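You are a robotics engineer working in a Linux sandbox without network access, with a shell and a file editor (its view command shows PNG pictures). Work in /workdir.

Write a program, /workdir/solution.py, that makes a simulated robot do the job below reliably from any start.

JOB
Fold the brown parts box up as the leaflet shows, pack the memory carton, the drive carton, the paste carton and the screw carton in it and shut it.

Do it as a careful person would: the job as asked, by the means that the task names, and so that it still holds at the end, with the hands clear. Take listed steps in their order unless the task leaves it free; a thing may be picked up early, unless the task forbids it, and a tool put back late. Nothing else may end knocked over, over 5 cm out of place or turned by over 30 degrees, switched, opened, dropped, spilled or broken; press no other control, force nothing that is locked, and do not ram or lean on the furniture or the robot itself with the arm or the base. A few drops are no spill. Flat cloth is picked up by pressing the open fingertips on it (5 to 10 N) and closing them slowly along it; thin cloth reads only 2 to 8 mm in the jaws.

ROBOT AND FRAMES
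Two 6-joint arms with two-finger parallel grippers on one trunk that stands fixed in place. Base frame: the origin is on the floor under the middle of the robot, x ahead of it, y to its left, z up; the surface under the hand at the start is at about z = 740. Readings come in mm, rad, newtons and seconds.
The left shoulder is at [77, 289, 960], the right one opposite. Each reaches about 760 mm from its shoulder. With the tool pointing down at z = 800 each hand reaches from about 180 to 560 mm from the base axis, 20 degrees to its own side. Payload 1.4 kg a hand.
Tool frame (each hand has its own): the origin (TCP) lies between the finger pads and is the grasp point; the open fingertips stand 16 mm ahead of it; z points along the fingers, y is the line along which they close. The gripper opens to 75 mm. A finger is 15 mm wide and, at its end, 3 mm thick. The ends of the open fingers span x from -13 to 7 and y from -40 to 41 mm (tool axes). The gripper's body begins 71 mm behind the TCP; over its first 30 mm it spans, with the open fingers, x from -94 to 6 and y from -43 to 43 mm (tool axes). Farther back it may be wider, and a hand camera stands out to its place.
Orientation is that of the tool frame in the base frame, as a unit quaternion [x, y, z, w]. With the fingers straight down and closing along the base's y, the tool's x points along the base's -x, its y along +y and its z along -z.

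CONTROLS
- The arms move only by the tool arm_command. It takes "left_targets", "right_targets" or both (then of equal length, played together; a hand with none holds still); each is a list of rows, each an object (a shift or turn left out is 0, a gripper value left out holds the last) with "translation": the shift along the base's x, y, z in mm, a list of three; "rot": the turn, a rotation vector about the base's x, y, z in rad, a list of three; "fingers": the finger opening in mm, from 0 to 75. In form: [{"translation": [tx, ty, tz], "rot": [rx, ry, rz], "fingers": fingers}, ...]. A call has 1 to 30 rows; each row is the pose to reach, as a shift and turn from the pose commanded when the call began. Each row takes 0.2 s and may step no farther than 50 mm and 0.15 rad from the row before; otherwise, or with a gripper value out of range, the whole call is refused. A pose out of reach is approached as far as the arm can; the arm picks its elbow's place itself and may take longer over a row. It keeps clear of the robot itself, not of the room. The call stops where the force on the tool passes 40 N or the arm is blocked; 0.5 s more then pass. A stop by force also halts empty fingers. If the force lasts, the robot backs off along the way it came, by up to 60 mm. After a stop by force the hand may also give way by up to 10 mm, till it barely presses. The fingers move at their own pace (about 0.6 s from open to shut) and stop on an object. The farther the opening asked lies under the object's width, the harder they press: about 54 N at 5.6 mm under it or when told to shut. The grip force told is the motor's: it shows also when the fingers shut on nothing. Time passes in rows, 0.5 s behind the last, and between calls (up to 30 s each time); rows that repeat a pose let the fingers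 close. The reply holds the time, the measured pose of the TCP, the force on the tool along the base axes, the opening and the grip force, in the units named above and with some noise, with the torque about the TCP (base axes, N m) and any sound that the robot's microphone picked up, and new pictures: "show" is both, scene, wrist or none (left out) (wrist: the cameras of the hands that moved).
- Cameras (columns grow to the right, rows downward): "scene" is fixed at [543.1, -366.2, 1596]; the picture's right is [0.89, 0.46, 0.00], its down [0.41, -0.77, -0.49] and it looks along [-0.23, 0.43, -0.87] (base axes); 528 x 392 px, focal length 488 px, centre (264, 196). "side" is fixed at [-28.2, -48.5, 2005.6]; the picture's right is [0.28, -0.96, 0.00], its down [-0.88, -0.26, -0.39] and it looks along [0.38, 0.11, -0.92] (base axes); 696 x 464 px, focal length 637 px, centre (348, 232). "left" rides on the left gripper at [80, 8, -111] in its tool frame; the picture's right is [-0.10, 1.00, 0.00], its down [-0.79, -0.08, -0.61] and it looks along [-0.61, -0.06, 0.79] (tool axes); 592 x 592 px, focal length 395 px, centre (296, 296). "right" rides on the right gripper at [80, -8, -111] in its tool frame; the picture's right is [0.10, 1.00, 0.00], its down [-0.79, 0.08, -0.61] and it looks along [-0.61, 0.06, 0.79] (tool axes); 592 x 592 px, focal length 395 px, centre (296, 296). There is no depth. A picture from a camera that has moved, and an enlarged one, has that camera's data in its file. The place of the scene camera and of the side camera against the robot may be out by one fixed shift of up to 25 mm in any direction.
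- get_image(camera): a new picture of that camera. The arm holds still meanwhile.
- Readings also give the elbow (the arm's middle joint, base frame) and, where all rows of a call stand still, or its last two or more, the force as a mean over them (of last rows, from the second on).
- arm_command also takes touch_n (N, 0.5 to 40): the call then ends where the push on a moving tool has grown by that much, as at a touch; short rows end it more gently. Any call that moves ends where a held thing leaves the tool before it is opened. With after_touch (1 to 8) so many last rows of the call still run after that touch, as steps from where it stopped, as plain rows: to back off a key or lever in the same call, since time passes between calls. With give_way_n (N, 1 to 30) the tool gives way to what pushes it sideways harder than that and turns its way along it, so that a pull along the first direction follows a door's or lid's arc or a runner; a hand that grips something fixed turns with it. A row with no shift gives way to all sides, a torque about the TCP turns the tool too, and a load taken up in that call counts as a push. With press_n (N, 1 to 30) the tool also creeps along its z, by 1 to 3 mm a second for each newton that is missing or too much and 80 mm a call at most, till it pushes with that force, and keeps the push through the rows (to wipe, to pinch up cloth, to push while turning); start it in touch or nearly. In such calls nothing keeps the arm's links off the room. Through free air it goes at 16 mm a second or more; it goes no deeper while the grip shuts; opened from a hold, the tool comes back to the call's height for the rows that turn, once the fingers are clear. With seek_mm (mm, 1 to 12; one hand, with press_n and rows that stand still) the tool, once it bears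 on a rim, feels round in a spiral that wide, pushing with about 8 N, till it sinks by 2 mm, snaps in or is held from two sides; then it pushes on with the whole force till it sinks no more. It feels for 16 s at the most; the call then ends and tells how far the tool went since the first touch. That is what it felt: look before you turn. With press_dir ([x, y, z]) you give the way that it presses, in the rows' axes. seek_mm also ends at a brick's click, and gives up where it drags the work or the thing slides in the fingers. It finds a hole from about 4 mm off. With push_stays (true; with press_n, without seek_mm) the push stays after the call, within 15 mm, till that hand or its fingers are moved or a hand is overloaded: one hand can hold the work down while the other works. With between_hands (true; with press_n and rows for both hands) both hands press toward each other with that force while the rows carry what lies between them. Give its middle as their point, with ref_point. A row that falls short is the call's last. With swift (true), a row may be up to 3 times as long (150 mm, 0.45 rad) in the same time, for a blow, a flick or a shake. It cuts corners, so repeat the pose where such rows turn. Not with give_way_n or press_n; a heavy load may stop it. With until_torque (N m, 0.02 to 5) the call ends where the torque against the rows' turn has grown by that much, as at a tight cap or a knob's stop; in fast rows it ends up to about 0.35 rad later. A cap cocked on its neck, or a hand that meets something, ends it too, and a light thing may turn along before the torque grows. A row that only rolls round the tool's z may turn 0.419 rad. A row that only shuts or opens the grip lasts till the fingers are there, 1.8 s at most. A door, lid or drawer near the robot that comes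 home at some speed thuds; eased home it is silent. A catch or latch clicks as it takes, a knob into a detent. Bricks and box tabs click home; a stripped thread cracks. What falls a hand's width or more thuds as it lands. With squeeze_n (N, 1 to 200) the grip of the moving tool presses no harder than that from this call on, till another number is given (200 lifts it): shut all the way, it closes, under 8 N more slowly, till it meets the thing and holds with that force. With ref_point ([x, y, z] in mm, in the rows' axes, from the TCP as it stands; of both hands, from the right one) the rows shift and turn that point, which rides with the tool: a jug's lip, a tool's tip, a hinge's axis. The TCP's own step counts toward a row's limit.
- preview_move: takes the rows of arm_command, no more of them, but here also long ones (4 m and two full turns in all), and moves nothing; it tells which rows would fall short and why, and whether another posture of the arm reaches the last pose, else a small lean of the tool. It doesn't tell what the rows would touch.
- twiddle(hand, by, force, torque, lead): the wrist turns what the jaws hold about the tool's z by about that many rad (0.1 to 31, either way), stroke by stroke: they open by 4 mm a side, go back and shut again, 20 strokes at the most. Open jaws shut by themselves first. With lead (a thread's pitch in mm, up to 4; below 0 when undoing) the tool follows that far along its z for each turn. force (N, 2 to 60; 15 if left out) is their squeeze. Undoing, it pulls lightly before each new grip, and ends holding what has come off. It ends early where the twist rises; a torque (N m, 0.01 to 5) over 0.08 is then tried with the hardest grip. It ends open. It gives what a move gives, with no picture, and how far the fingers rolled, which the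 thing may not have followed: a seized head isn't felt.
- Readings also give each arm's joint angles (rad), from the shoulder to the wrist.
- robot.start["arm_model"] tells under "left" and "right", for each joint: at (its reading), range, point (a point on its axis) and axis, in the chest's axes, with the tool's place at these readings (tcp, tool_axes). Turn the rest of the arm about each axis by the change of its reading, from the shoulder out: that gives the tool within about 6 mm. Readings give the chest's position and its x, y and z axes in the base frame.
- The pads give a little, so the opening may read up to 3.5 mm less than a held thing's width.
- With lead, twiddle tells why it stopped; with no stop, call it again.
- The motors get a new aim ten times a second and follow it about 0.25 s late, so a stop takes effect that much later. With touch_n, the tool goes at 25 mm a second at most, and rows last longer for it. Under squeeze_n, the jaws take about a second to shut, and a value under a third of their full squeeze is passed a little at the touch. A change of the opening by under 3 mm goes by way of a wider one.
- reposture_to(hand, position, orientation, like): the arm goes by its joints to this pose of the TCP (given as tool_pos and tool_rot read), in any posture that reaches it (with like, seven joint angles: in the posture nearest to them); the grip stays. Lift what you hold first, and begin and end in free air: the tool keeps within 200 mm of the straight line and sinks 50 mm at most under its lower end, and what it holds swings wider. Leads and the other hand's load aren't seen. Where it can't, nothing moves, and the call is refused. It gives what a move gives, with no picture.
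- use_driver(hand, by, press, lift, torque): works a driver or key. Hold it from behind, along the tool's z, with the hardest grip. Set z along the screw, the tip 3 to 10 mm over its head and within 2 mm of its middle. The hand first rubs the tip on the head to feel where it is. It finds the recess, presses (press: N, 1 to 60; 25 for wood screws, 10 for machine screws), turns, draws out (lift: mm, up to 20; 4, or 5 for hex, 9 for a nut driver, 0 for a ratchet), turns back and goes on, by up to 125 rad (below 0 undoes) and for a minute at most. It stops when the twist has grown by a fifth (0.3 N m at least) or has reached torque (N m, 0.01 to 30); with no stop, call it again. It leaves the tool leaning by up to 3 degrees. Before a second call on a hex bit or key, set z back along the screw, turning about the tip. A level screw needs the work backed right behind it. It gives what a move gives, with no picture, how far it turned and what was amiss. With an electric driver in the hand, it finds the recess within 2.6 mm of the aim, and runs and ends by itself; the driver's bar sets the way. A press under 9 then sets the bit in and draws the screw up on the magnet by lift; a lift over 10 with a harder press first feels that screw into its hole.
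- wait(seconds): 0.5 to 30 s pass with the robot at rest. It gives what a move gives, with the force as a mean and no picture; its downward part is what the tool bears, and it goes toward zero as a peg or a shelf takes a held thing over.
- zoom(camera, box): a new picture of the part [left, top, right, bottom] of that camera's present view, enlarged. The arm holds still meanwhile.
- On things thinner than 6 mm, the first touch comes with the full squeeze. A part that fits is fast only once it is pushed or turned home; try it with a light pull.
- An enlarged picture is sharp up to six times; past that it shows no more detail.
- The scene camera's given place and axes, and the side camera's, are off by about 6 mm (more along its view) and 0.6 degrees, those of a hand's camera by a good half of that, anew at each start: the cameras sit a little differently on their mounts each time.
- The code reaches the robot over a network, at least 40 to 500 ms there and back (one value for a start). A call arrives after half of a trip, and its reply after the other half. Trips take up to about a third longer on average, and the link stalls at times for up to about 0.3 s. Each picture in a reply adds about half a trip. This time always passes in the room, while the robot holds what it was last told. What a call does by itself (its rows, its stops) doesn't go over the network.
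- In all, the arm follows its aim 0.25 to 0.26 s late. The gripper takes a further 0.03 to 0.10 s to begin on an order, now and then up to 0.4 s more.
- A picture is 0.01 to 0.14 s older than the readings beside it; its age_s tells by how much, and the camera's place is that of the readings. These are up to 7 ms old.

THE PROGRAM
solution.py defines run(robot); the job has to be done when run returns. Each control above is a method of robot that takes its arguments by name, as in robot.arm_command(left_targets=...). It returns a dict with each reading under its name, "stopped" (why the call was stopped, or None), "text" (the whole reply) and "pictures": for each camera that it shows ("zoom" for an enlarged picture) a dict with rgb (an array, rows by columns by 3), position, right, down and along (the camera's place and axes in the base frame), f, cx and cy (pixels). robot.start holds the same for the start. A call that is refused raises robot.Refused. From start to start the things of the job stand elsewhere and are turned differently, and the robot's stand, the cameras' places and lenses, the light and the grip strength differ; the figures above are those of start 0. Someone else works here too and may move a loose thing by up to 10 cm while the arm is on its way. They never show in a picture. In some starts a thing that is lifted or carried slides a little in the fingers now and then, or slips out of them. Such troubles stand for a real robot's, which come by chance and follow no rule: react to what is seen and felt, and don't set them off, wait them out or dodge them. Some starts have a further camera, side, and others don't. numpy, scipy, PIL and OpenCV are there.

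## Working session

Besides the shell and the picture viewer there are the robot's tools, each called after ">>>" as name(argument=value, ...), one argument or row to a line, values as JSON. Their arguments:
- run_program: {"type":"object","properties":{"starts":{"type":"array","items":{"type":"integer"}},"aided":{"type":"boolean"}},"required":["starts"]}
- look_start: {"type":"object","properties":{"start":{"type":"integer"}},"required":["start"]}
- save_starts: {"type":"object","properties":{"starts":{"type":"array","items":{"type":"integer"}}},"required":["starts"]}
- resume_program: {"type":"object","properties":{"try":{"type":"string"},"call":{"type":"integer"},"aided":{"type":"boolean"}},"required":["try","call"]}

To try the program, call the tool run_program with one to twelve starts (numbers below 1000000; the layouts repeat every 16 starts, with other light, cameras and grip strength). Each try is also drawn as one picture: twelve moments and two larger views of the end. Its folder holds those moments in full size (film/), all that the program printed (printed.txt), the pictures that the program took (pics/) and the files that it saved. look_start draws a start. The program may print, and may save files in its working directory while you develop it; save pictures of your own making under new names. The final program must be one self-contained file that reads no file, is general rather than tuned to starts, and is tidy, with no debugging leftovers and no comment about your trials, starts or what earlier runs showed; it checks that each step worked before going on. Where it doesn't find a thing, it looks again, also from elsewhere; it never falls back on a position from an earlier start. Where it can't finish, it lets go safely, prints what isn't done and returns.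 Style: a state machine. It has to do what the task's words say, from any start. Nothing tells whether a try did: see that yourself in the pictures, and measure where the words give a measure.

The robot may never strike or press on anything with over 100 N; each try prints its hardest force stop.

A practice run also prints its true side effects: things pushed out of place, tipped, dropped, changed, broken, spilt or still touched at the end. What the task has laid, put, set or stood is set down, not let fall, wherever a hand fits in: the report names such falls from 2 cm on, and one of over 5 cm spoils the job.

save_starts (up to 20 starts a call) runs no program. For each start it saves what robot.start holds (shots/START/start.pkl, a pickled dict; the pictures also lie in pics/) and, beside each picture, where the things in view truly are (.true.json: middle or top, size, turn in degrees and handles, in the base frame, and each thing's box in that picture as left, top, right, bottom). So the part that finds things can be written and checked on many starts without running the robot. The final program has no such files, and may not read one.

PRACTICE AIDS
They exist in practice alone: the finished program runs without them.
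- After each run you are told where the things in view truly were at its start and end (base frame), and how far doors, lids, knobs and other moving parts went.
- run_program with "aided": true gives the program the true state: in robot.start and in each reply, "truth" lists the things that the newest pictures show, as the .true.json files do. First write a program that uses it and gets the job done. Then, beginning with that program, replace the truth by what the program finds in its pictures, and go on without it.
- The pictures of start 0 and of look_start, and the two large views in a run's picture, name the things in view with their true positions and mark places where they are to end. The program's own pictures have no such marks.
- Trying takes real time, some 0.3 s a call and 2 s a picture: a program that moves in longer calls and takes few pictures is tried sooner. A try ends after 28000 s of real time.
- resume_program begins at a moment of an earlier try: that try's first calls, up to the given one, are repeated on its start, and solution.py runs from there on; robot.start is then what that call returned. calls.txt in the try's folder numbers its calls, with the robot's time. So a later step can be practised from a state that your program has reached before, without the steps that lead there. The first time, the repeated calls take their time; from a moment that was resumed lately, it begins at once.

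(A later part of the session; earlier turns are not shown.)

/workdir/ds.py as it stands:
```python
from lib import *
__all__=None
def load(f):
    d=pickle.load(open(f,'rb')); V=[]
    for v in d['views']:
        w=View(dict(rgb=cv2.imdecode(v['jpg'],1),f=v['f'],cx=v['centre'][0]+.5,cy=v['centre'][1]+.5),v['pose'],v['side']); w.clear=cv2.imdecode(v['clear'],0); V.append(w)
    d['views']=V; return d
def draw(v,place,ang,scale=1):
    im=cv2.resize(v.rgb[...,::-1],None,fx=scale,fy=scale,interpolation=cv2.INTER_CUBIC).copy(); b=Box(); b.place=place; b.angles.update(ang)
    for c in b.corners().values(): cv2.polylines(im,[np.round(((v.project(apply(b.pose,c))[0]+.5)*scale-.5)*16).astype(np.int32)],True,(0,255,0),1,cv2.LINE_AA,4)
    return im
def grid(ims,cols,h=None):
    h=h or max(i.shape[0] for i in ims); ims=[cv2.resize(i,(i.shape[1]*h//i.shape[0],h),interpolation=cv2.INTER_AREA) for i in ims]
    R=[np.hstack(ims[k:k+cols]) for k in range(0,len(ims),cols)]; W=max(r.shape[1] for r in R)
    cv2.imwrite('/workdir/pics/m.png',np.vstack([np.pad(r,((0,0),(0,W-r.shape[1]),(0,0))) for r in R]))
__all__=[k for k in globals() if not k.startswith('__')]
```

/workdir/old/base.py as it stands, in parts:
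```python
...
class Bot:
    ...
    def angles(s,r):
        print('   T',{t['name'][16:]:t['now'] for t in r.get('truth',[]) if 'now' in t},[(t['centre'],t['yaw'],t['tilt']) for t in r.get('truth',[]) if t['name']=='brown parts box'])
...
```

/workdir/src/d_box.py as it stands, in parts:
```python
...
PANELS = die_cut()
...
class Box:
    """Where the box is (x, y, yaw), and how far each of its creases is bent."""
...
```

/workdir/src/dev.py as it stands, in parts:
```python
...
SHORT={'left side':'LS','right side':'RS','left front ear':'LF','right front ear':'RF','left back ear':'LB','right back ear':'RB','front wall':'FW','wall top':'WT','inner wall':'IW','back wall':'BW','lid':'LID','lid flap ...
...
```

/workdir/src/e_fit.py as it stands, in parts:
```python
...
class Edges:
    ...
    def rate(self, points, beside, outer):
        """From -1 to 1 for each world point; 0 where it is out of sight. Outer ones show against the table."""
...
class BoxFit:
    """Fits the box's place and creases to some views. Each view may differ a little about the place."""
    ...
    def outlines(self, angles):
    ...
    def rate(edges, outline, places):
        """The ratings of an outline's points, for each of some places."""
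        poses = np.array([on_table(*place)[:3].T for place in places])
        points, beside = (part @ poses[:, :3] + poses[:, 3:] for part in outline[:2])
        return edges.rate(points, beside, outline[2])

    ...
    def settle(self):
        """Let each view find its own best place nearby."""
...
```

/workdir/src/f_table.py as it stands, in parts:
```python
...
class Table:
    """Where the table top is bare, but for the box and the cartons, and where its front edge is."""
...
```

```bash
cd /workdir && cat src/j_job.py src/dev.py exp/aid.py build.sh
```

```text
# ---------------------------------------------------------------- the job

# A state acts, and looks at the panels that it works on, until its goal is reached or its tries are used up.
State = namedtuple("State", "goal reached act tries panels", defaults=[()])


class Job:
    """The state machine."""

    def __init__(self, robot):
        self.rig, self.box, self.table = Rig(robot), Box(), Table()
        self.cartons = [Carton("memory carton", "green", (76, 38, 18), (28, 24, 0)),
                        Carton("drive carton", "blue", (60, 36, 18), (-42, 30, 90)),
                        Carton("paste carton", "orange", (72, 26, 20), (-28, -27, 0)),
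                        Carton("screw carton", "white", (46, 34, 20), (42, -27, 90))]
        self.eyes = Eyes(self.rig, self.box, self.table, self.cartons)
        self.folder = Folder(self.rig, self.box, self.eyes)
        self.packer = Packer(self.rig, self.box, self.table, self.cartons, self.eyes)
        self.mishaps = Trouble, robot.Refused
        self.calibrated = False
        self.current = 0

    def states(self):
        box, folder, packer = self.box, self.folder, self.packer

        def bend(goal, name, least, act, tries):
            ears = [other for other, panel in PANELS.items() if panel[0] == name and "ear" in other]
            return State(f"{goal} the {name}", lambda: box.angles[name] >= least, partial(act, name), tries, [name] + ears)

        def pack(carton):
            return State(f"pack the {carton.name}", lambda: carton.packed, partial(packer.pack, carton), 9)

        sides, wings = ["left side", "right side"], ["left lid wing", "right lid wing"]
        return [
            State("find the things", lambda: box.bench is not None, self.survey, 3),
            State("clear room for folding", lambda: not packer.blocking(), packer.clear, 12),
            State("lay the blank straight", box.is_at_bench, folder.bring_to_bench, 8),
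            State("measure the hands against the blank", lambda: self.calibrated, self.calibrate, 3),
            *(bend("loosen", name, 5, folder.pry, 12) for name in ["wall top"] + sides),
            *(bend("raise", name, 84, folder.raise_panel, 6) for name in sides),
            *(bend("fold in", f"{side} {end} ear", least, folder.fold_ear, 4)
              for end, least in (("back", 78), ("front", 85)) for side in HANDS),
            State("raise the front wall", self.front_wall_is_ready, folder.raise_front_wall, 6, ["front wall"] + sides),
            State("roll in the inner wall", self.front_wall_is_rolled, folder.roll_front_wall, 4, ["front wall"]),
            State("lock the tabs", self.tabs_are_locked, folder.lock_tabs, 5, ["front wall"]),
            State("bring the lid into reach", lambda: box.bench[1] == PACK_Y and box.is_at_bench(), self.change_bench, 5),
            *(bend("loosen", name, 5, folder.pry, 12) for name in wings + ["lid flap"]),
            *(bend("crease", name, 90, folder.raise_panel, 6) for name in wings),
            bend("crease", "lid flap", 45, folder.raise_panel, 6),
            State("raise the back wall", lambda: box.angles["back wall"] >= 39, folder.raise_back_wall, 5, ["back wall"]),
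            *map(pack, self.cartons),
            State("shut the lid", lambda: box.angles["lid"] >= 85, folder.shut, 4, ["back wall", "lid flap"]),
        ]

    def survey(self):
        """Find the blank, the cartons and the table's edge, and choose where to fold."""
        self.eyes.find_blank()
        self.eyes.calibrate(5)
        self.eyes.find_lost_cartons()
        bench = vec(np.clip(self.table.edge + 145, 385, 436), FOLD_Y, 0)
        farthest = tip_at((123, 50, 30), astride(0, 1, CREASES["right side"].lean, 6))
        while self.rig.arms["left"].room(on_table(*bench) @ farthest) < 0.05 and bench[0] > 385:
            bench[0] -= 2
        self.box.bench = bench

    def calibrate(self):
        self.calibrated = self.eyes.calibrate(7)

    def change_bench(self):
        self.box.bench[1] = PACK_Y
        self.folder.bring_to_bench()

    def front_wall_is_ready(self):
        angles = self.box.angles
        return angles["front wall"] >= 18 and min(angles["left side"], angles["right side"]) >= 84.5

    def front_wall_is_rolled(self):
        return self.box.angles["front wall"] > 80 and self.box.curl > 140

    def tabs_are_locked(self):
        if self.rig.clicks >= 2 and self.front_wall_is_rolled():
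            self.box.lock()
        return self.box.locked

    def let_go(self):
        """Open whatever grips, ease off and rise."""
        for side in HANDS[::-1]:
            arm = self.rig.arms[side]
            with suppress(*self.mishaps):
                if arm.width > arm.opening + 1.5:
                    self.rig.move({side: [(arm.actual, min(75, arm.width + 12))]}, rest=2, squeeze_n=FULL_GRIP)
                if arm.actual[2, 3] < TABLE_Z + 130:
                    self.rig.lift(side, 15)

    def guarded(self, state, action):
        """Do something. If it goes wrong, say so and let go."""
        try:
            action()
        except self.mishaps as mishap:
            print(f"While trying to {state.goal}: {mishap}")
            self.let_go()
            return False
        return True

    def attempt(self, state):
        """Act, and look at what came of it. Returns whether the look could be had."""
        astray = state.panels and not self.box.is_at_bench(2.2)
        self.guarded(state, self.folder.bring_to_bench if astray else state.act)
        return any(self.guarded(state, partial(self.eyes.look, state.panels)) for _ in range(3))

    def run(self):
        states = self.states()
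        while self.current < len(states):
            state, tries = states[self.current], 0
            while not state.reached():
                self.folder.tries = tries
                if tries == state.tries or not self.attempt(state):
                    print("Not done: " + ", ".join(state.goal for state in states[self.current:]))
                    return
                tries += 1
            self.current += 1
        print("The box is folded, packed and shut.")


def run(robot):
    Job(robot).run()
# ---- development helpers
import pickle, base64, traceback, time
from scipy.optimize import nnls
np.set_printoptions(precision=1, suppress=True, linewidth=200)
LOG=open('log.txt','w')
def log(*a): print(*a,file=LOG,flush=True)
SHORT={'left side':'LS','right side':'RS','left front ear':'LF','right front ear':'RF','left back ear':'LB','right back ear':'RB','front wall':'FW','wall top':'WT','inner wall':'IW','back wall':'BW','lid':'LID','lid flap':'FL','left lid wing':'LW','right lid wing':'RW'}
def _cyl(a,b,r):
    z=unit(b-a);x=unit(np.cross(z,[.3,.5,.8]));y=np.cross(z,x);t=np.arange(10)*36
    c=r*(cosd(t)[:,None]*x+sind(t)[:,None]*y); return np.r_[a+c,b+c]
def _solids(a,q,w):
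    P,T=a.skeleton(q); g=gripper_solids(w); n=vec(math.sin(q[0]),math.cos(q[0]),0); d=unit(P[3]-P[2]); x5=-np.cross(n,d); p5=P[3]+39.5*x5
    return {'f1':apply(T,np.concatenate(g[:4])),'f2':apply(T,np.concatenate(g[4:8])),'body':apply(T,g[9]),
     'mot':_cyl(apply(T,(-44.5,0,-82)),apply(T,(-44.5,0,-190)),29),'j5':_cyl(p5-5*x5,p5+55*x5,32),'j4':_cyl(P[2]-35*n,P[2]+35*n,31),
     'br':np.r_[_cyl(p5-5*x5,p5+20*x5,30),_cyl(P[2]-30*n,P[2]+30*n,25)],'fore':_cyl(P[1],P[2],36),'cam':_cyl(apply(T,(-15,0,-112)),apply(T,(95,0,-118)),12)}
def _dist(A,B):
    M=np.r_[np.c_[A.T,-B.T],[np.r_[np.ones(len(A)),np.zeros(len(B))]*1e4],[np.r_[np.zeros(len(A)),np.ones(len(B))]*1e4]]; c=A.mean(0); M[:3,:len(A)]-=c[:,None]; M[:3,len(A):]+=c[:,None]
    return nnls(M,vec(0,0,0,1e4,1e4))[1]
def _gap(SA,SB):
    c=sorted((np.linalg.norm(A[:,None]-B[None],axis=2).min()-(100 if 'fore' in (a,b) else 0),a,b) for a,A in SA.items() for b,B in SB.items())[:24]
    return min((round(_dist(SA[a],SB[b])),a,b) for _,a,b in c)
def _felt(a,cmd,rd):
    q=a.joints(rd); w=1/vec(1,1.2,1,.1,.1,.05)
    return np.linalg.lstsq(a.slopes(q,FINGERTIPS).T/1000*w[:,None],(a.joints(cmd)-q)*a.STIFFNESS*w*vec(1,1,1,1,1,1),rcond=None)[0]
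def _i(v): return '('+','.join(f'{x:.0f}' for x in v)+')'
def _f(v): return '('+','.join(f'{x:.1f}' for x in v)+')'
class Spy:
    def __init__(s,robot): s.r=robot; s.start=robot.start; s.Refused=robot.Refused; s.n=0; s.clock=0; s.truth={}; s.rig=None; s.box=None; s.quiet=False; s.fresh=set()
    def __getattr__(s,name):
        def call(**kw):
            r=getattr(s.r,name)(**kw); s.n+=1; s.last=r; s.clock=r.get('clock',s.clock)
            if name=='arm_command':
                for h in HANDS:
                    if h+'_targets' in kw and s.rig and not s.quiet:
                        a=s.rig.arms[h]; w=kw[h+'_targets'][-1]; c=pose(a.commanded[:3,3]+w['translation'],from_rotvec(w['rot'])@a.commanded[:3,:3])
                        rd=pose(r[h+'_tool_pos'],Rotation.from_quat(r[h+'_tool_rot']).as_matrix())
                        t=apply(a.true_pose(a.joints(rd)),(0,0,TIP))
                        if s.box: t=apply(inverse(s.box()),t)
                        log(f" #{s.n} {r['clock']:.0f}s {h[0]} tip{_f(t)} lag{_i(rd[:3,3]-c[:3,3])} F{_i(r[h+'_force'])} g{r[h+'_grip_width']}/{r[h+'_grip_force']:.0f} dz{a.true_pose(a.joints(rd))[2,1]*r[h+'_grip_width']:.1f}")
                for l in r['text'].split('\n'):
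                    if not l.startswith(('clock','left_','right_','chest','left joints','right joints','hardest','stops so')): log(f'   !#{s.n}',l[:170])
            if r.get('pictures') and r.get('truth'):
                for t in r['truth']: s.truth[t['name'].replace('brown parts box ','')]=t; s.fresh.add(t['name'].replace('brown parts box ',''))
                now={t['name'][16:]:t['now'] for t in r['truth'] if 'now' in t}
                if not s.quiet: log(f' #{s.n} T',*[f"{v}={now[k]:.0f}" for k,v in SHORT.items() if abs(now.get(k,0))>1.5],*[_i(t['centre']+[t['yaw'],t['tilt']]) for t in r['truth'] if t['name']=='brown parts box'])
            return r
        return call
    def peek(s,cam,c,P,size):
        d=np.asarray(P,float)-c['position']; z=d@c['along']
        x=c['cx']+c['f']*(d@c['right'])/z; y=c['cy']+c['f']*(d@c['down'])/z; w=size*c['f']/z/2; hh=w*c['cy']/c['cx']
        r=s.zoom(camera=cam,box=[max(0,int(x-w)),max(0,int(y-hh)),int(min(2*c['cx'],x+w)),int(min(2*c['cy'],y+hh))])
        cv2.imwrite(f'p{s.n:03d}.jpg',r['pictures']['zoom']['rgb'][...,::-1]); return r
def save_state(job,spy):
    import zlib
    seen={}
    def plain(o):
        if o is spy: return ('spy',)
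        if type(o).__name__ in globals() and hasattr(o,'__dict__'):
            if id(o) in seen: return ('ref',id(o))
            seen[id(o)]=1; return ('obj',type(o).__name__,id(o),{k:None if k in('fit','mishaps') else plain(v) for k,v in o.__dict__.items() if not callable(v)})
        return {k:plain(v) for k,v in o.items()} if isinstance(o,dict) else [plain(v) for v in o] if isinstance(o,list) else o
    open(f'state_{spy.n}.pkl','wb').write(zlib.compress(pickle.dumps((plain(job),spy.n,spy.truth))))
def load_state(spy):
    import zlib
    made={}
    def build(o):
        if isinstance(o,tuple) and o and isinstance(o[0],str):
            if o[0]=='spy': return spy
            if o[0]=='ref': return made[o[1]]
            if o[0]=='obj':
                x=made[o[2]]=object.__new__(globals()[o[1]]); x.__dict__.update({k:build(v) for k,v in o[3].items()}); return x
        return {k:build(v) for k,v in o.items()} if isinstance(o,dict) else [build(v) for v in o] if isinstance(o,list) else o
    d,spy.n,spy.truth=pickle.loads(zlib.decompress(base64.b64decode(STATE))); job=build(d); spy.rig=job.rig; job.mishaps=Trouble,spy.Refused
    return job
def keep(spy,tag,views,**more):
    D=[dict(jpg=cv2.imencode('.jpg',v.rgb,[1,96,cv2.IMWRITE_JPEG_SAMPLING_FACTOR,cv2.IMWRITE_JPEG_SAMPLING_FACTOR_444])[1],clear=cv2.imencode('.png',v.clear)[1],pose=v.pose,f=v.f,centre=v.centre,side=v.side) for v in views]
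    pickle.dump(dict(views=D,truth=dict(spy.truth),fresh=set(spy.fresh),**more),open(f'd_{spy.n:04d}_{tag}.pkl','wb'))
def true_box(spy):
    t=spy.truth; b=t['brown parts box']
    a=[np.array(x['axis']) for k,x in t.items() if k in spy.fresh and k in('front wall','back wall','lid','wall top','lid flap','inner wall')]
    return vec(*b['centre'][:2],heading(a[0]*np.sign(a[0][0])) if a else b['yaw']),{k:t[k]['now'] for k in SHORT if k in t}
def show(ang): return ' '.join(f'{v}={ang[k]:.0f}' for k,v in SHORT.items() if abs(ang.get(k,0))>2)
def run(robot):
    cv2.setNumThreads(1)
    spy=Spy(robot); spy.quiet=True; aided='truth' in robot.start
    if STATE: j=load_state(spy)
    else: j=Job(spy); spy.rig=j.rig; j.off=np.zeros(3)
    spy.box=lambda:j.box.pose
    real_look=Eyes.look
    def look(e,worked=()):
        for h in HANDS[::-1]: e.retire(h)
        spy.fresh=set(); spy.quiet=True; before=(e.box.place.copy(),dict(e.box.angles))
        if aided and worked: e.rig.scene_view(apply(e.box.pose,(70,100 if j.current>15 else 30,0)),230)
        t0=time.process_time(); real_look(e,worked); more=''; p=ang=None
        if aided:
            p,ang=true_box(spy)
            if j.current in(0,3): j.off=turn(Z,-p[2])@(e.box.place-p); log('off',j.off,e.misfits,*[a.errors for a in e.rig.arms.values()],*[six_of(f) for f in e.fixes.values()])
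            p=p+turn(Z,p[2])@j.off; d=e.box.place-p
            more=' '.join([f"{SHORT[k]}~{v:.0f}" for k,v in ang.items() if k in spy.fresh and abs(e.box.angles[k]-v)>(2 if k in worked else 4.5)]+['@~'+_i(d)]*int(abs(d).max()>2.5))
        keep(spy,'box',e.fit.views,before=before,place=p,angles=ang,goal=j.goal,worked=worked,edge=j.table.edge,found=(e.box.place.copy(),dict(e.box.angles)))
        log(f"#{spy.n} {spy.clock:.0f}s",j.goal,'->',e.box.place,show(e.box.angles),f'q{e.fit.quality:.2f} t{time.process_time()-t0:.0f}',more)
    Eyes.look=look
    real_find=Carton.find
    def find(c,views,centre,reach):
        r=real_find(c,views,centre,reach); t=spy.truth.get(c.name)
        if len(views)==1 or c is j.cartons[-1]: keep(spy,'carton' if len(views)==1 else 'table',views,name=c.name,centre=centre,reach=reach,place=j.box.place.copy(),angles=dict(j.box.angles))
        log(f' c#{spy.n}',c.name[:5],_i(c.place) if r else None,f'{c.misfit:.1f}',_i(c.size) if c.size[2]>21 else '',*(['true',_i(t['centre']+[t['yaw'],t['tilt']])] if t else [])); return r
    Carton.find=find
    for k in('transfer','drag'):
        def f(P,c,g,goal,k=k,real=getattr(Packer,k)):
            t=P.resting(goal)@g.pose; log(f" c#{spy.n} {k} {c.name[:5]} to {_i(goal)} y{heading(-t[:3,0]):.0f} l{np.degrees(np.arccos(-t[2,2])):.0f}"); real(P,c,g,goal)
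        setattr(Packer,k,f)
    mv=Rig.move
    def peek(h):
        if PEEK and PEEK in j.goal: cam='side' if 'side' in j.cams else 'scene'; spy.peek(cam,j.cams[cam],.7*apply(j.rig.arms[h].actual,FINGERTIPS)+.3*j.box.pose[:3,3],200)
    def move(r,ways,step=35.,**k):
        mv(r,ways,step,**k); spy.h=list(ways)[-1]
        if step<20 and __import__('sys')._getframe(1).f_code.co_name not in('holding','lift','slide'): peek(spy.h)
    Rig.move=move
    if not STATE: j.cams={k:{a:b for a,b in v.items() if a!='rgb'} for k,v in robot.start['pictures'].items()}
    att=Job.attempt
    def attempt(s,state):
        if STOP and STOP in state.goal: raise StopIteration
        s.goal=state.goal; spy.quiet=s.current in(0,3); r=att(s,state); save_state(s,spy)
        if s.current==0: log(' c edge',s.table.edge,'bench',s.box.bench)
        return r
    Job.attempt=attempt
    globals()['print']=lambda *a,**k: __import__('builtins').print(*a,file=LOG,flush=True)
    try:
        if STATE: j.eyes.look()
        j.run()
    except StopIteration: pass
    except Exception: log(traceback.format_exc())
    log('mem',__import__('resource').getrusage(0).ru_maxrss//1000,'cpu',time.process_time())
#!/bin/bash
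# build.sh experiment.py [state.pkl]
cd /workdir
cat src/[a-z]_*.py src/dev.py > solution.py
if [ -n "$2" ]; then echo "STATE='$(base64 -w0 $2)'" >> solution.py; else echo "STATE=None" >> solution.py; fi
cat $1 >> solution.py
python3 -m py_compile solution.py
```

```bash
cd /workdir && ./sum.sh 073; cat tfit.py vw.py vr.py lib.py; ls runs | tail -20; df -h . | tail -1
```

```text
== 073_start49 [!#24 right hand out of reach, approached as far as the arm can: row 5 (row 5: th] [W: a move of the right hand was cut short] [!#25 right hand out of reach, approached as far as the arm can: row 2 (row 2: th] 30fi:@426,194,-12 [!#52 right hand out of reach, approached as far as the arm can: row 5 (row 5: th] [W: a move of the right hand was cut short] [!#53 right hand out of reach, approached as far as the arm can: row 2 (row 2: th] 58fi: [!#80 right hand out of reach, approached as far as the arm can: row 5 (row 5: th] [W: a move of the right hand was cut short] [!#81 right hand out of reach, approached as far as the arm can: row 2 (row 2: th] 86fi: [Not done: find the things, clear room fo] [mem 202 cpu 6.400024657] 126 s q 0.47 0.48
== 073_start51 44fi:@459,150,-0 55la:@439,150,-1 91me: 106lo:WT6~4 123lo:LS15~13,LB-5~0 137lo:RS8 155ra:LS86,LF-16,LB-12 173ra:RS88,RF-15,RB-14 189fo:LS79,LB92 205fo:RS79,RB90 221fo:LF89 237fo:RF96 259ra:LS88,RS88,FW21~29,IW25~5 [!#275 heard: click, click] 283ro:LF82~90,RF83,FW90,WT72~80,IW94~99 294br:LF90,RF90,WT81,IW98,@439,49,-0 309lo:LW12 323lo:RW9 337lo:FL9~12 355cr:LW95 373cr:RW98 391cr:FL58 408ra:BW27,LW99 423ra:BW45,LID18,LW95 438pa: 453pa: 469pa:LB93,~(0,3,0) 484pa:~(-0,3,0) 499pa:~(-0,3,0) 514pa:~(0,3,0) [W: the fingers missed the screw carton] 524pa:~(-0,3,0) 549pa:LB96~90,~(-0,3,0) 563pa:RB86,LW104~96,@403,-63,16,~(-36,146,4) [!#570 the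 right wrist leant on something, up to 5 N] [!#571 the right wrist leant on something, up to 6 N] [W: the drive carton isn't where it was put] 578pa:BW54~44,FL49,LW96,@277,27,-12,~(35,133,-55) [!#587 heard: thud] 603pa:BW44,LID14,@158,108,14,~(-66,-17,-111) [Not done: pack the drive carton, pack th] [mem 284 cpu 79.468893122] 1128 s q -0.14 0.57
== 073_start54 45fi:@505,215,-1 58cl: 69la:@443,159,-4 85la:@437,150,-1 122me: 136lo:WT8~3 151lo:LS20~13,LF-3~-0,LB-5~0 165lo:RS11 183ra:LS86,LF-14,LB-12 201ra:RS88,RF-14,RB-13 217fo:LS80,LB90 233fo:RS79,LB94,RB89~91 249fo:LF86 265fo:RF96,IW0~5 287ra:LS88,RS89,LB90,FW21,IW25~7,WT0 311ro:LF82~90,RF83,FW90,WT72,IW68~103 [!#317 heard: click, click] 323lo:WT72~80,IW68~99 334br:LF90,RF90,WT81,IW98,@437,55,-0 349lo:LW14 363lo: 378lo:RW13 393lo:FL12~15 411cr:LW97 429cr:RW99 447cr:FL60~58 464ra:BW26 479ra:BW45,LID18 494pa: 509pa: 524pa:~(-0,3,-0) [W: the paste carton isn't where it was put] 537pa:~(-0,3,-0) 560pa:~(-0,4,-0) 583pa:~(-0,3,-0) 606pa:~(-0,3,-0) 631pa:~(0,3,-0) 654pa:~(-0,4,-0) 669pa:~(-1,3,-0) 684pa:~(-0,3,-0) [W: the screw carton isn't where it was] 691pa:~(-1,3,-0) [Not done: pack the paste carton, pack th] [mem 256 cpu 64.229402988] 1183 s q 0.39 0.57
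== 073_start55 44fi:@470,291,-2 [W: the fingers missed the memory carton] 54cl: 79cl: 94cl: 110cl: 121la:@446,183,-2 132la:@437,155,-3 168me: 182lo:WT8,IW0~5 199lo:LS12~9,LB-3~0 216lo:RS10,RF-4 234ra:LS86,LF-13,LB-12 252ra:RS88,RF-13,RB-12 268fo:LS80,LB90 284fo:RS79,RB90 300fo:LF0~88 316fo:LF0~91 332fo:LF94~91 348fo:RF97 370ra:LS87,RS90,FW24,IW22~8,WT0 [!#380 stopped in row 3 (right hand): the held thing left the tool; the commanded] [!#387 heard: click, click] 397ro:LF82~90,RF81,FW89,WT55~80,IW78 421ro: 445ro: 469ro: [Not done: roll in the inner wall, lock t] [mem 246 cpu 42.129043155] 829 s q 0.38 0.62
== 073_start57 45fi:@435,220,8 60cl: 75cl: 90cl: 101la:@397,155,6 117la:@397,150,2 154me: 168lo:WT6 184lo:LS14 198lo:RS11 216ra:LS88,LF-14,LB-11 234ra:RS88,RF-13,RB-12 250fo:LS83~78,LB92 266fo:RS78,RB90 282fo:LF94~88 298fo:RF92 320ra:LS88,RS88,LB88,FW21,IW19~6 [!#327 stopped in row 10 (right hand): the held thing left the tool; the commande] [!#337 heard: click, click] 347ro:LF80,RF83,FW87,WT46~80,IW93 371ro: 395ro: 419ro: [Not done: roll in the inner wall, lock t] [mem 240 cpu 38.124348003] 756 s q 0.46 0.58
== 073_start58 45fi:@426,253,22 60cl: 75cl: 90cl: [W: the screw carton isn't where it was] 97cl: 114cl: 131cl: 148cl: 173cl: 184la:@397,164,18 200la:@400,153,5 216la:@398,151,1 252me: 266lo:WT7,IW0~5 283lo:LS16~13,LB3~0 297lo:RS13 315ra:LS88,LF-13,LB-12 333ra:RS88,RF-14,RB-11 349fo:LS82,LB0~92 365fo:LB95 381fo:RS77,RB90 397fo:LF4~89 413fo:LF5~92 429fo: 445fo: [Not done: fold in the left front ear, fo] [mem 249 cpu 34.208759796] 773 s q 0.40 0.57
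== 073_start62 45fi:@391,100,17 56la:@395,147,18 72la:@391,148,7 88la:@393,149,2 125me: 139lo:WT8~3,@391,153,2 153lo:LS16~13,LF0~0 168lo:RS9,RB0~0 186ra:LS87,LF-13,LB-10 204ra:RS88,RF-14,RB-13 220fo:LS81,LB92 236fo:RS78,RB91 252fo:LF93~88 268fo:RF94 290ra:LS88,RS89,FW12,WT12~4,IW30~7 308ra:FW18,WT7 [!#324 heard: click, click] 332ro:LF82~90,RF104,FW89,WT78,IW62~99 356ro: 380ro: 404ro: [Not done: roll in the inner wall, lock t] [mem 239 cpu 39.617846476] 724 s q 0.38 0.54
"""replay the looks of runs: tfit.py '072*'"""
from ds import *
import sys
def _f(v): return '('+','.join(f'{x:.1f}' for x in v)+')'
def go(r):
    out=[]; n=0; box=None; T=0; last={}
    for f in sorted(glob.glob(r+'/d_*_box.pkl')):
        d=load(f); t=Table(); t.edge=d['edge']
        if d['place'] is None: return ''
        if box is None: box=Box(); box.angles=d['before'][1]; box.loose={k for k,v in box.angles.items() if v}
        box.place=d['before'][0].copy()
        if 'HOOK' in globals(): HOOK(box,d)
        t0=time.time(); F=BoxFit(box,t,[d['views'][i] for i in USE if i<len(d['views'])]).run(d['worked']); T+=time.time()-t0
        box.angles=F.angles; e=F.place-d['place']; n+=1
        bad={k:(F.angles[k],v) for k,v in d['angles'].items() if k in d['fresh'] and abs(F.angles[k]-v)>(2.5 if k in d['worked'] else 4)}
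        new=[f"{SHORT[k]}{a:.0f}/{v:.0f}" for k,(a,v) in bad.items() if k not in last or abs(last[k][0]-a)+abs(last[k][1]-v)>3]; last.update(bad)
        if new or abs(e).max()>2 or F.quality<.35: out.append(f"{f[-11:-8]}"+f" q{F.quality:.2f}"*int(F.quality<.35)+f" {_f(e) if abs(e).max()>2 else ''}"+','.join(new))
    return r[5:]+f' n={n} t={T:.0f} '+' | '.join(out) if n else ''
USE=eval(sys.argv[2]) if len(sys.argv)>2 else (0,1,2)
if __name__=='__main__':
    import multiprocessing as M; cv2.setNumThreads(1)
    for s in M.Pool(2).imap(go,sorted(glob.glob('runs/'+sys.argv[1]))):
        if s: print(s)
"""vw.py run call [zoomPanel]: draw found (green) and true (red) model"""
from ds import *
import sys
ims=[]
for a in sys.argv[1].split(','):
    r,n=a.split('/'); d=load(glob.glob(f'runs/{r[:3]}_start{r[4:]}*/d_{int(n):04d}_*.pkl')[0])
    for v in d['views']:
        im=v.rgb[...,::-1].copy()
        if 'found' in d:
            S=3 if len(sys.argv)>2 else 1
            im=draw(v,*d['found'],S) if len(sys.argv)<4 else cv2.resize(im,None,fx=S,fy=S,interpolation=cv2.INTER_CUBIC)
            if S>1:
                b=Box(); b.place,b.angles=d['found']; c=(v.project(apply(b.pose,b.corners()[sys.argv[2]]))[0].mean(0)*S).astype(int).clip(260,vec(*im.shape[1::-1]).astype(int)-260)
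                im=im[c[1]-260:c[1]+260,c[0]-260:c[0]+260]
        ims.append(im)
grid(ims,3,520)
"""vr.py run_start/call,... [true]: point ratings of the model"""
from ds import *
import sys
ims=[]
for a in sys.argv[1].split(','):
    r,n=a.split('/'); d=load(glob.glob(f'runs/{r[:3]}_start{r[4:]}*/d_{int(n):04d}_*.pkl')[0])
    b=Box(); b.place,b.angles=d['found']; t=Table(); t.edge=d['edge']
    if len(sys.argv)>2: b.place=d['place']; b.angles.update({k:v for k,v in d['angles'].items() if k in d['fresh']})
    print(b.place,{SHORT[k]:round(v,1) for k,v in b.angles.items()})
    F=BoxFit(b,t,d['views']); F.settle()
    for v,E,o,p in zip(d['views'],F.fine,F.outlines(b.angles),F.places):
        im=cv2.resize(v.rgb[...,::-1],None,fx=2,fy=2); R=F.rate(E,o,[p])[0]
        for px,x,out in zip(v.project(apply(on_table(*p),o[0]))[0],R,o[2]): cv2.circle(im,tuple(int(q) for q in (px+.5)*2),3 if out else 2,(255,0,0) if x==0 else (0,255,0) if x>.3 else (0,255,255) if x>0 else (0,0,255),-1)
        ims.append(im)
grid(ims[:2],2,900)
import glob,pickle
for _f_ in sorted(glob.glob('/workdir/src/[a-z]_*.py'))+['/workdir/src/dev.py']: exec(compile(open(_f_).read().replace("open('log.txt','w')","__import__('sys').stdout"),_f_,'exec'))
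def start(i): return pickle.load(open(f'/workdir/shots/{i}/start.pkl','rb'))
__all__=[k for k in globals() if not k.startswith('__')]
071_start18
071_start19
071_start2
071_start3
071_start30
072_start33
072_start35
072_start37
072_start38
072_start39
072_start41
072_start42
072_start46
073_start49
073_start51
073_start54
073_start55
073_start57
073_start58
073_start62
/dev/vda        252G  4.9G   77G   6% /
```

```bash
cd /workdir && export OMP_NUM_THREADS=1; cat ds.py; python3 vw.py 073_55/300,073_58/349
```

```text
from lib import *
__all__=None
def load(f):
    d=pickle.load(open(f,'rb')); V=[]
    for v in d['views']:
        w=View(dict(rgb=cv2.imdecode(v['jpg'],1),f=v['f'],cx=v['centre'][0]+.5,cy=v['centre'][1]+.5),v['pose'],v['side']); w.clear=cv2.imdecode(v['clear'],0); V.append(w)
    d['views']=V; return d
def draw(v,place,ang,scale=1):
    im=cv2.resize(v.rgb[...,::-1],None,fx=scale,fy=scale,interpolation=cv2.INTER_CUBIC).copy(); b=Box(); b.place=place; b.angles.update(ang)
    for c in b.corners().values(): cv2.polylines(im,[np.round(((v.project(apply(b.pose,c))[0]+.5)*scale-.5)*16).astype(np.int32)],True,(0,255,0),1,cv2.LINE_AA,4)
    return im
def grid(ims,cols,h=None):
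    h=h or max(i.shape[0] for i in ims); ims=[cv2.resize(i,(i.shape[1]*h//i.shape[0],h),interpolation=cv2.INTER_AREA) for i in ims]
    R=[np.hstack(ims[k:k+cols]) for k in range(0,len(ims),cols)]; W=max(r.shape[1] for r in R)
    cv2.imwrite('/workdir/pics/m.png',np.vstack([np.pad(r,((0,0),(0,W-r.shape[1]),(0,0))) for r in R]))
__all__=[k for k in globals() if not k.startswith('__')]
```

View /workdir/pics/m.png

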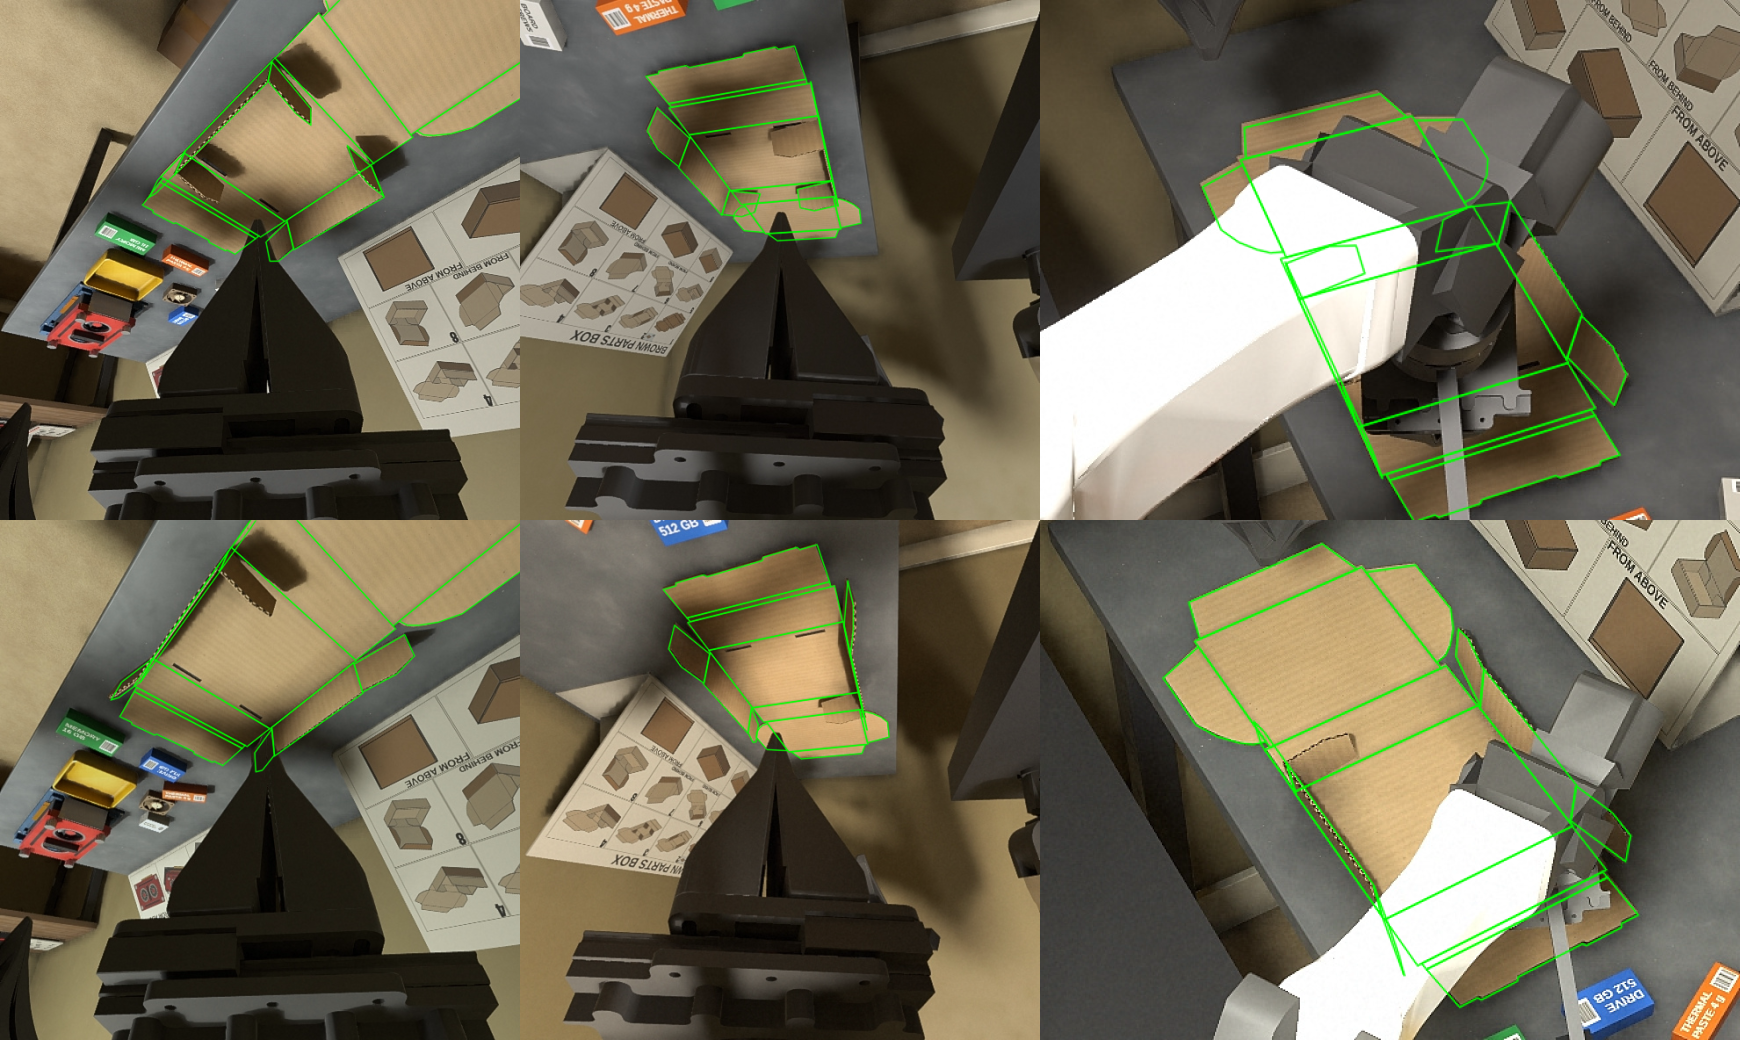

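```bash
cd /workdir && export OMP_NUM_THREADS=1; cat > tear.py <<'E'
from ds import *
import sys
def go(r):
    out=[]
    for f in sorted(glob.glob(r+'/d_*_box.pkl')):
        d=pickle.load(open(f,'rb'))
        if not('fold in' in d['goal'] or 'raise the right side' in d['goal']) or d['place'] is None: continue
        d=load(f); t=Table(); t.edge=d['edge']; box=Box(); box.place=d['found'][0].copy() if 'found' in d else d['place']; box.angles.update(d['angles'])
        F=BoxFit(box,t,d['views']); F.settle()
        for ear in [k for k in PANELS if 'ear' in k]:
            side=PANELS[ear][0]; row=[]
            A=np.arange(-30,120,4); S=np.zeros((2,len(A),3))
            for i,a in enumerate(A):
                for k,ds in enumerate((0,)):
                    o=F.outlines({**box.angles,ear:a,side:box.angles[side]+ds})
                    for m,maps in enumerate((F.coarse,F.fine)): S[m,i,:]=sum(F.rate(e,oo,[p]).sum() for e,oo,p in zip(maps,o,F.places))
            S=S.max(2)
            out.append((SHORT[ear],box.angles[ear],*[s[A>70].max()-s[A<50].max() for s in S],r[5:]+f[-12:-8]))
    return out
if __name__=='__main__':
    import multiprocessing as M; cv2.setNumThreads(1)
    R=sum(M.Pool(2).map(go,sorted(glob.glob('runs/'+sys.argv[1]))),[])
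    for e in('LB','RB','LF','RF'):
        for name,test in(('in',lambda a:a>70),('out',lambda a:a<50)):
            x=np.array([r[2:4] for r in R if r[0]==e and test(r[1])])
            print(e,name,len(x),'coarse',np.percentile(x[:,0],(0,10,50,90,100)),'fine',np.percentile(x[:,1],(0,10,50,90,100)))
E
time python3 tear.py '07[23]*'
```

```text
LB in 41 coarse [ 8.2  9.4 14.9 20.5 24.4] fine [ 8.2 12.2 16.8 21.4 30.1]
LB out 9 coarse [-35.1 -35.1 -31.4 -27.7 -22.4] fine [-39.7 -37.5 -32.3 -25.2 -24.1]
RB in 31 coarse [16.7 21.5 28.1 35.5 38.5] fine [16.6 21.3 31.6 40.4 47.8]
RB out 19 coarse [-45.5 -44.1 -41.5 -20.3 -14.7] fine [-47.9 -46.7 -40.7 -14.8 -12.8]
LF in 22 coarse [-5.2 -3.9  2.3 20.4 25.8] fine [ 0.   0.5 13.1 22.6 23.5]
LF out 28 coarse [-45.5 -35.6 -23.9 -11.3 -10.1] fine [-49.3 -43.1 -27.8 -19.2 -16.1]Traceback (most recent call last):
  File "/workdir/tear.py", line 26, in <module>
    print(e,name,len(x),'coarse',np.percentile(x[:,0],(0,10,50,90,100)),'fine',np.percentile(x[:,1],(0,10,50,90,100)))
                                               ~^^^^^
IndexError: too many indices for array: array is 1-dimensional, but 2 were indexed

real	0m17.993s
user	0m32.353s
sys	0m0.330s
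```

```bash
cd /workdir && grep -h "^ c\|^off\|pack\|While" runs/073_start51/log.txt | cut -c1-170 | head -70; echo; grep -h "^ c\|^off\|While" runs/073_start54/log.txt | cut -c1-170 | head -70
```

```text
 c#40 memor (562,-154,96) 0.7  true (562,-151,749,95,0)
 c#40 drive (677,-200,27) 0.4  true (674,-203,749,27,0)
 c#40 paste (598,-272,4) 0.8  true (597,-272,750,3,0)
 c#40 screw (415,-146,50) 0.6  true (416,-141,750,48,0)
off [-0.3  1.2  0.5] [2.2 1.4 3.2 1.4 1.2 2.8 0.9 2.7 1.8 1.9 2.3 1.8] [-0.3 -0.4  0.4 -0.2  0.4 -2.2  0.3 -1.6 -4.3  0.   0.8 -4.   0.2 -0.1  0.1 -0.1  0.2  0.1] [ 0.3  
 c edge 348.0 bench [436. 150.   0.]
off [0.5 0.2 0.6] [2.8 0.8 2.6 1.9 1.3 4.4 4.3 2.8 1.1 3.1 2.  1.8 2.7 0.8 2.4] [-0.4 -0.6  0.5 -0.2  0.6 -2.1  0.8 -3.4 -3.9  0.5  0.5 -4.3  0.1 -0.2 -0.   0.   0.2  0.2
 c#423 transfer memor to (468,68,-1) y-1 l20
 c#425 memor (564,-153,96) 1.0  true (562,-151,749,95,0)
 c#434 memor (477,70,178) 0.3  true (472,66,752,-1,0)
#438 846s pack the memory carton -> [438.8  44.3  -0.7] LS=90 RS=90 LF=90 RF=90 LB=89 RB=92 FW=90 WT=81 IW=98 BW=45 LID=18 FL=58 LW=95 RW=98 q0.53 t1 
 c#438 transfer memor to (467,68,179) y-1 l20
 c#440 memor (475,68,178) 0.4  true (472,66,752,-1,0)
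 c#449 memor (473,68,0) 0.4  true (468,64,752,-1,0)
#453 867s pack the memory carton -> [439.5  43.9  -0.7] LS=90 RS=90 LF=90 RF=90 LB=89 RB=94 FW=90 WT=81 IW=98 BW=45 LID=18 FL=58 LW=95 RW=98 q0.53 t1 
 c#453 transfer drive to (398,74,89) y89 l35
 c#455 drive (667,-207,27) 0.7  true (674,-203,749,27,0)
 c#465 drive (405,86,92) 0.4  true (401,81,752,89,0)
#469 895s pack the drive carton -> [438.7  46.4  -1.4] LS=90 RS=90 LF=90 RF=90 LB=93 RB=91 FW=90 WT=81 IW=98 BW=45 LID=18 FL=57 LW=95 RW=98 q0.52 t1 @~(0,3,0)
 c#469 transfer screw to (443,-200,30) y30 l10
 c#471 screw (415,-144,50) 0.5  true (416,-141,750,48,0)
 c#480 screw (447,-202,32) 0.5  true (446,-198,750,29,0)
#484 918s pack the drive carton -> [438.3  46.7  -1.4] LS=90 RS=90 LF=90 RF=90 LB=93 RB=91 FW=90 WT=81 IW=98 BW=45 LID=18 FL=57 LW=95 RW=98 q0.51 t1 @~(-0,3,0)
 c#484 transfer screw to (395,-240,90) y90 l10
 c#486 screw (444,-200,30) 0.6  true (446,-198,750,29,0)
 c#495 screw (398,-245,90) 0.4  true (398,-240,750,89,0)
#499 944s pack the drive carton -> [438.4  46.5  -1.4] LS=90 RS=90 LF=90 RF=90 LB=93 RB=93 FW=90 WT=81 IW=98 BW=45 LID=18 FL=57 LW=95 RW=98 q0.50 t1 @~(-0,3,0)
 c#499 transfer screw to (455,-220,0) y-0 l10
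 c#501 screw (397,-244,88) 0.6  true (398,-240,750,89,0)
 c#510 screw (460,-220,2) 0.5  true (460,-218,750,0,0)
#514 968s pack the drive carton -> [438.7  45.9  -1.5] LS=90 RS=90 LF=90 RF=90 LB=93 RB=93 FW=90 WT=81 IW=98 BW=45 LID=18 FL=57 LW=95 RW=98 q0.51 t1 @~(0,3,0)
 c#514 transfer screw to (407,-190,90) y90 l10
 c#516 screw (458,-220,0) 0.6  true (460,-218,750,0,0)
While trying to pack the drive carton: the fingers missed the screw carton
#524 984s pack the drive carton -> [438.3  46.6  -1.4] LS=90 RS=90 LF=90 RF=90 LB=94 RB=93 FW=90 WT=81 IW=98 BW=45 LID=18 FL=57 LW=95 RW=98 q0.51 t1 @~(-0,3,0)
 c#534 drive (405,83,92) 0.4  true (401,81,752,89,0)
 c#534 paste (597,-272,4) 0.9  true (597,-272,750,3,0)
 c#534 screw (536,-219,0) 0.5  true (536,-216,750,-1,0)
 c#534 transfer screw to (479,-200,0) y-0 l10
 c#536 screw (533,-218,0) 0.7  true (536,-216,750,-1,0)
 c#545 screw (483,-202,2) 0.5  true (484,-200,750,-1,0)
#549 1021s pack the drive carton -> [438.5  46.4  -1.4] LS=90 RS=90 LF=90 RF=90 LB=96 RB=92 FW=90 WT=81 IW=98 BW=45 LID=18 FL=57 LW=95 RW=98 q0.51 t1 LB~90 @~(-0,3,0)
 c#549 drag drive to (395,-230,92) y53 l12
 c#551 drive (404,84,90) 0.4  true (401,81,752,89,0)
 c#559 drive (395,-227,104) 0.6  true (394,-224,752,102,0)
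#563 1047s pack the drive carton -> [402.9 -63.2  16.5] LS=90 RS=90 LF=90 RF=90 LB=96 RB=86 FW=90 WT=81 IW=98 BW=48 LID=18 FL=55 LW=104 RW=98 q-0.17 t9 LB~90 LW~96 @~(-36
 c#563 transfer drive to (575,-200,270) y90 l10
 c#565 drive (392,-225,104) 0.6  true (394,-224,752,102,0)
 c#574 drive None 1.8  true (582,-198,749,-86,0)
While trying to pack the drive carton: the drive carton isn't where it was put
#578 1085s pack the drive carton -> [277.3  26.6 -12. ] LS=90 RS=90 LF=90 RF=90 LB=96 RB=87 FW=90 WT=81 IW=98 BW=54 LID=19 FL=49 LW=96 RW=100 q-0.14 t6 LB~88 BW~44 @~(35,
 c#588 drive (581,-200,96) 0.4  true (582,-198,749,-86,0)
 c#588 paste (597,-273,6) 0.9  true (597,-272,750,3,0)
 c#588 screw (500,-290,12) 0.7  true (501,-290,750,10,0)
 c#588 transfer drive to (479,-210,30) y30 l10
 c#590 drive (584,-199,96) 0.6  true (582,-198,749,-86,0)
 c#599 drive (485,-212,32) 0.6  true (484,-208,749,-151,0)
#603 1128s pack the drive carton -> [158.5 107.6  14.4] LS=90 RS=90 LF=90 RF=90 LB=96 RB=89 FW=90 WT=81 IW=98 BW=44 LID=14 FL=49 LW=96 RW=100 q0.00 t6 @~(-66,-17,-111)
Not done: pack the drive carton, pack the paste carton, pack the screw carton, shut the lid

 c#40 memor (577,-4,96) 0.5  true (578,-2,749,-85,0)
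 c#40 drive (427,-103,44) 0.5  true (429,-104,749,42,0)
 c#40 paste (674,-49,170) 0.6  true (681,-44,750,170,0)
 c#40 screw (701,-162,10) 0.5  true (702,-162,750,10,0)
off [0.9 0.1 0.1] [3.7 1.8 2.5 3.  2.1 3.2 2.3 1.8 1.4 2.3 0.8 2.7] [-0.3 -0.5  0.5  2.4  0.1 -1.  11.9 -1.6 -4.2  0.3  2.1  0.2  0.5  0.  -0.1 -0.1  0.4  0.1] [ 0.4  0.9
 c edge 344.0 bench [436. 150.   0.]
 c#45 drag memor to (511,-110,96) y35 l25
 c#47 memor (578,-5,96) 0.7  true (578,-2,749,-85,0)
 c#54 memor (511,-104,96) 0.5  true (514,-104,749,-85,0)
off [-1.  -0.3 -0. ] [2.5 0.3 2.  1.1 2.  1.6 2.  4.4 1.3 3.7 2.3 1.9 1.8 1.4 2.7] [-0.2 -0.4  0.8  2.4  0.1 -1.  14.4 -0.6 -2.  -0.1  1.7 -0.5  0.4  0.1 -0.   0.   0.3  
 c#479 transfer memor to (468,76,-2) y-2 l20
 c#481 memor (512,-107,96) 0.8  true (514,-104,749,-85,0)
 c#490 memor (476,78,178) 0.6  true (473,75,752,179,0)
 c#494 transfer memor to (468,77,178) y-2 l20
 c#496 memor (475,78,178) 0.4  true (473,75,752,179,0)
 c#505 memor (469,77,178) 0.6  true (466,74,752,178,0)
 c#509 transfer drive to (398,85,88) y88 l20
 c#511 drive (425,-107,42) 0.6  true (429,-104,749,42,0)
 c#520 drive (403,90,90) 0.6  true (402,84,752,89,0)
 c#524 drag paste to (583,-170,170) y27 l41
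 c#526 paste (676,-50,170) 0.8  true (681,-44,750,170,0)
 c#533 paste None 1.8  true (677,-43,750,170,0)
While trying to pack the paste carton: the paste carton isn't where it was put
 c#547 paste (671,-47,170) 0.7  true (677,-43,750,170,0)
 c#547 screw (699,-159,12) 0.4  true (702,-162,750,10,0)
 c#547 drag paste to (583,-170,170) y27 l41
 c#549 paste (670,-46,170) 0.9  true (677,-43,750,170,0)
 c#556 paste None 1.8  true (670,-45,750,169,0)
While trying to pack the paste carton: the paste carton isn't where it was put
 c#570 paste (667,-45,168) 0.6  true (670,-45,750,169,0)
 c#570 screw (700,-161,10) 0.4  true (702,-162,750,10,0)
 c#570 drag paste to (583,-170,168) y28 l41
 c#572 paste (665,-48,168) 0.8  true (670,-45,750,169,0)
 c#579 paste None 1.8  true (658,-53,750,169,0)
While trying to pack the paste carton: the paste carton isn't where it was put
 c#593 paste (653,-58,170) 0.6  true (658,-53,750,169,0)
 c#593 screw (701,-161,10) 0.5  true (702,-162,750,10,0)
 c#593 drag paste to (583,-170,170) y27 l35
 c#595 paste (653,-55,170) 0.6  true (658,-53,750,169,0)
 c#602 paste None 1.8  true (636,-82,750,170,0)
While trying to pack the paste carton: the paste carton isn't where it was put
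 c#616 paste (631,-86,171) 0.6  true (636,-82,750,170,0)
 c#616 screw (702,-161,10) 0.4  true (702,-162,750,10,0)
 c#616 transfer paste to (410,29,178) y-2 l28
 c#618 paste (631,-82,168) 1.0  true (636,-82,750,170,0)
 c#627 paste None 1.8  true (419,29,753,180,0)
While trying to pack the paste carton: the paste carton isn't where it was put
 c#641 paste (413,21,2) 0.9  true (419,29,753,180,0)
 c#641 screw (701,-161,10) 0.4  true (702,-162,750,10,0)
 c#641 drag screw to (559,-170,10) y17 l41
 c#643 screw (695,-166,9) 0.9  true (702,-162,750,10,0)
 c#650 screw (567,-168,9) 0.7  true (570,-167,750,11,0)
 c#654 transfer screw to (379,-180,90) y0 l10
 c#656 screw (569,-168,12) 0.5  true (570,-167,750,11,0)
 c#665 screw (383,-180,88) 0.5  true (387,-181,750,89,0)
 c#669 transfer screw to (571,-150,180) y90 l20
 c#671 screw (380,-183,92) 1.0  true (387,-181,750,89,0)
 c#680 screw (571,-149,178) 0.6  true (573,-148,750,178,0)
 c#684 transfer screw to (379,-200,90) y0 l20
 c#686 screw (588,-137,0) 0.4  true (573,-148,750,178,0)
While trying to pack the paste carton: the screw carton isn't where it was
```

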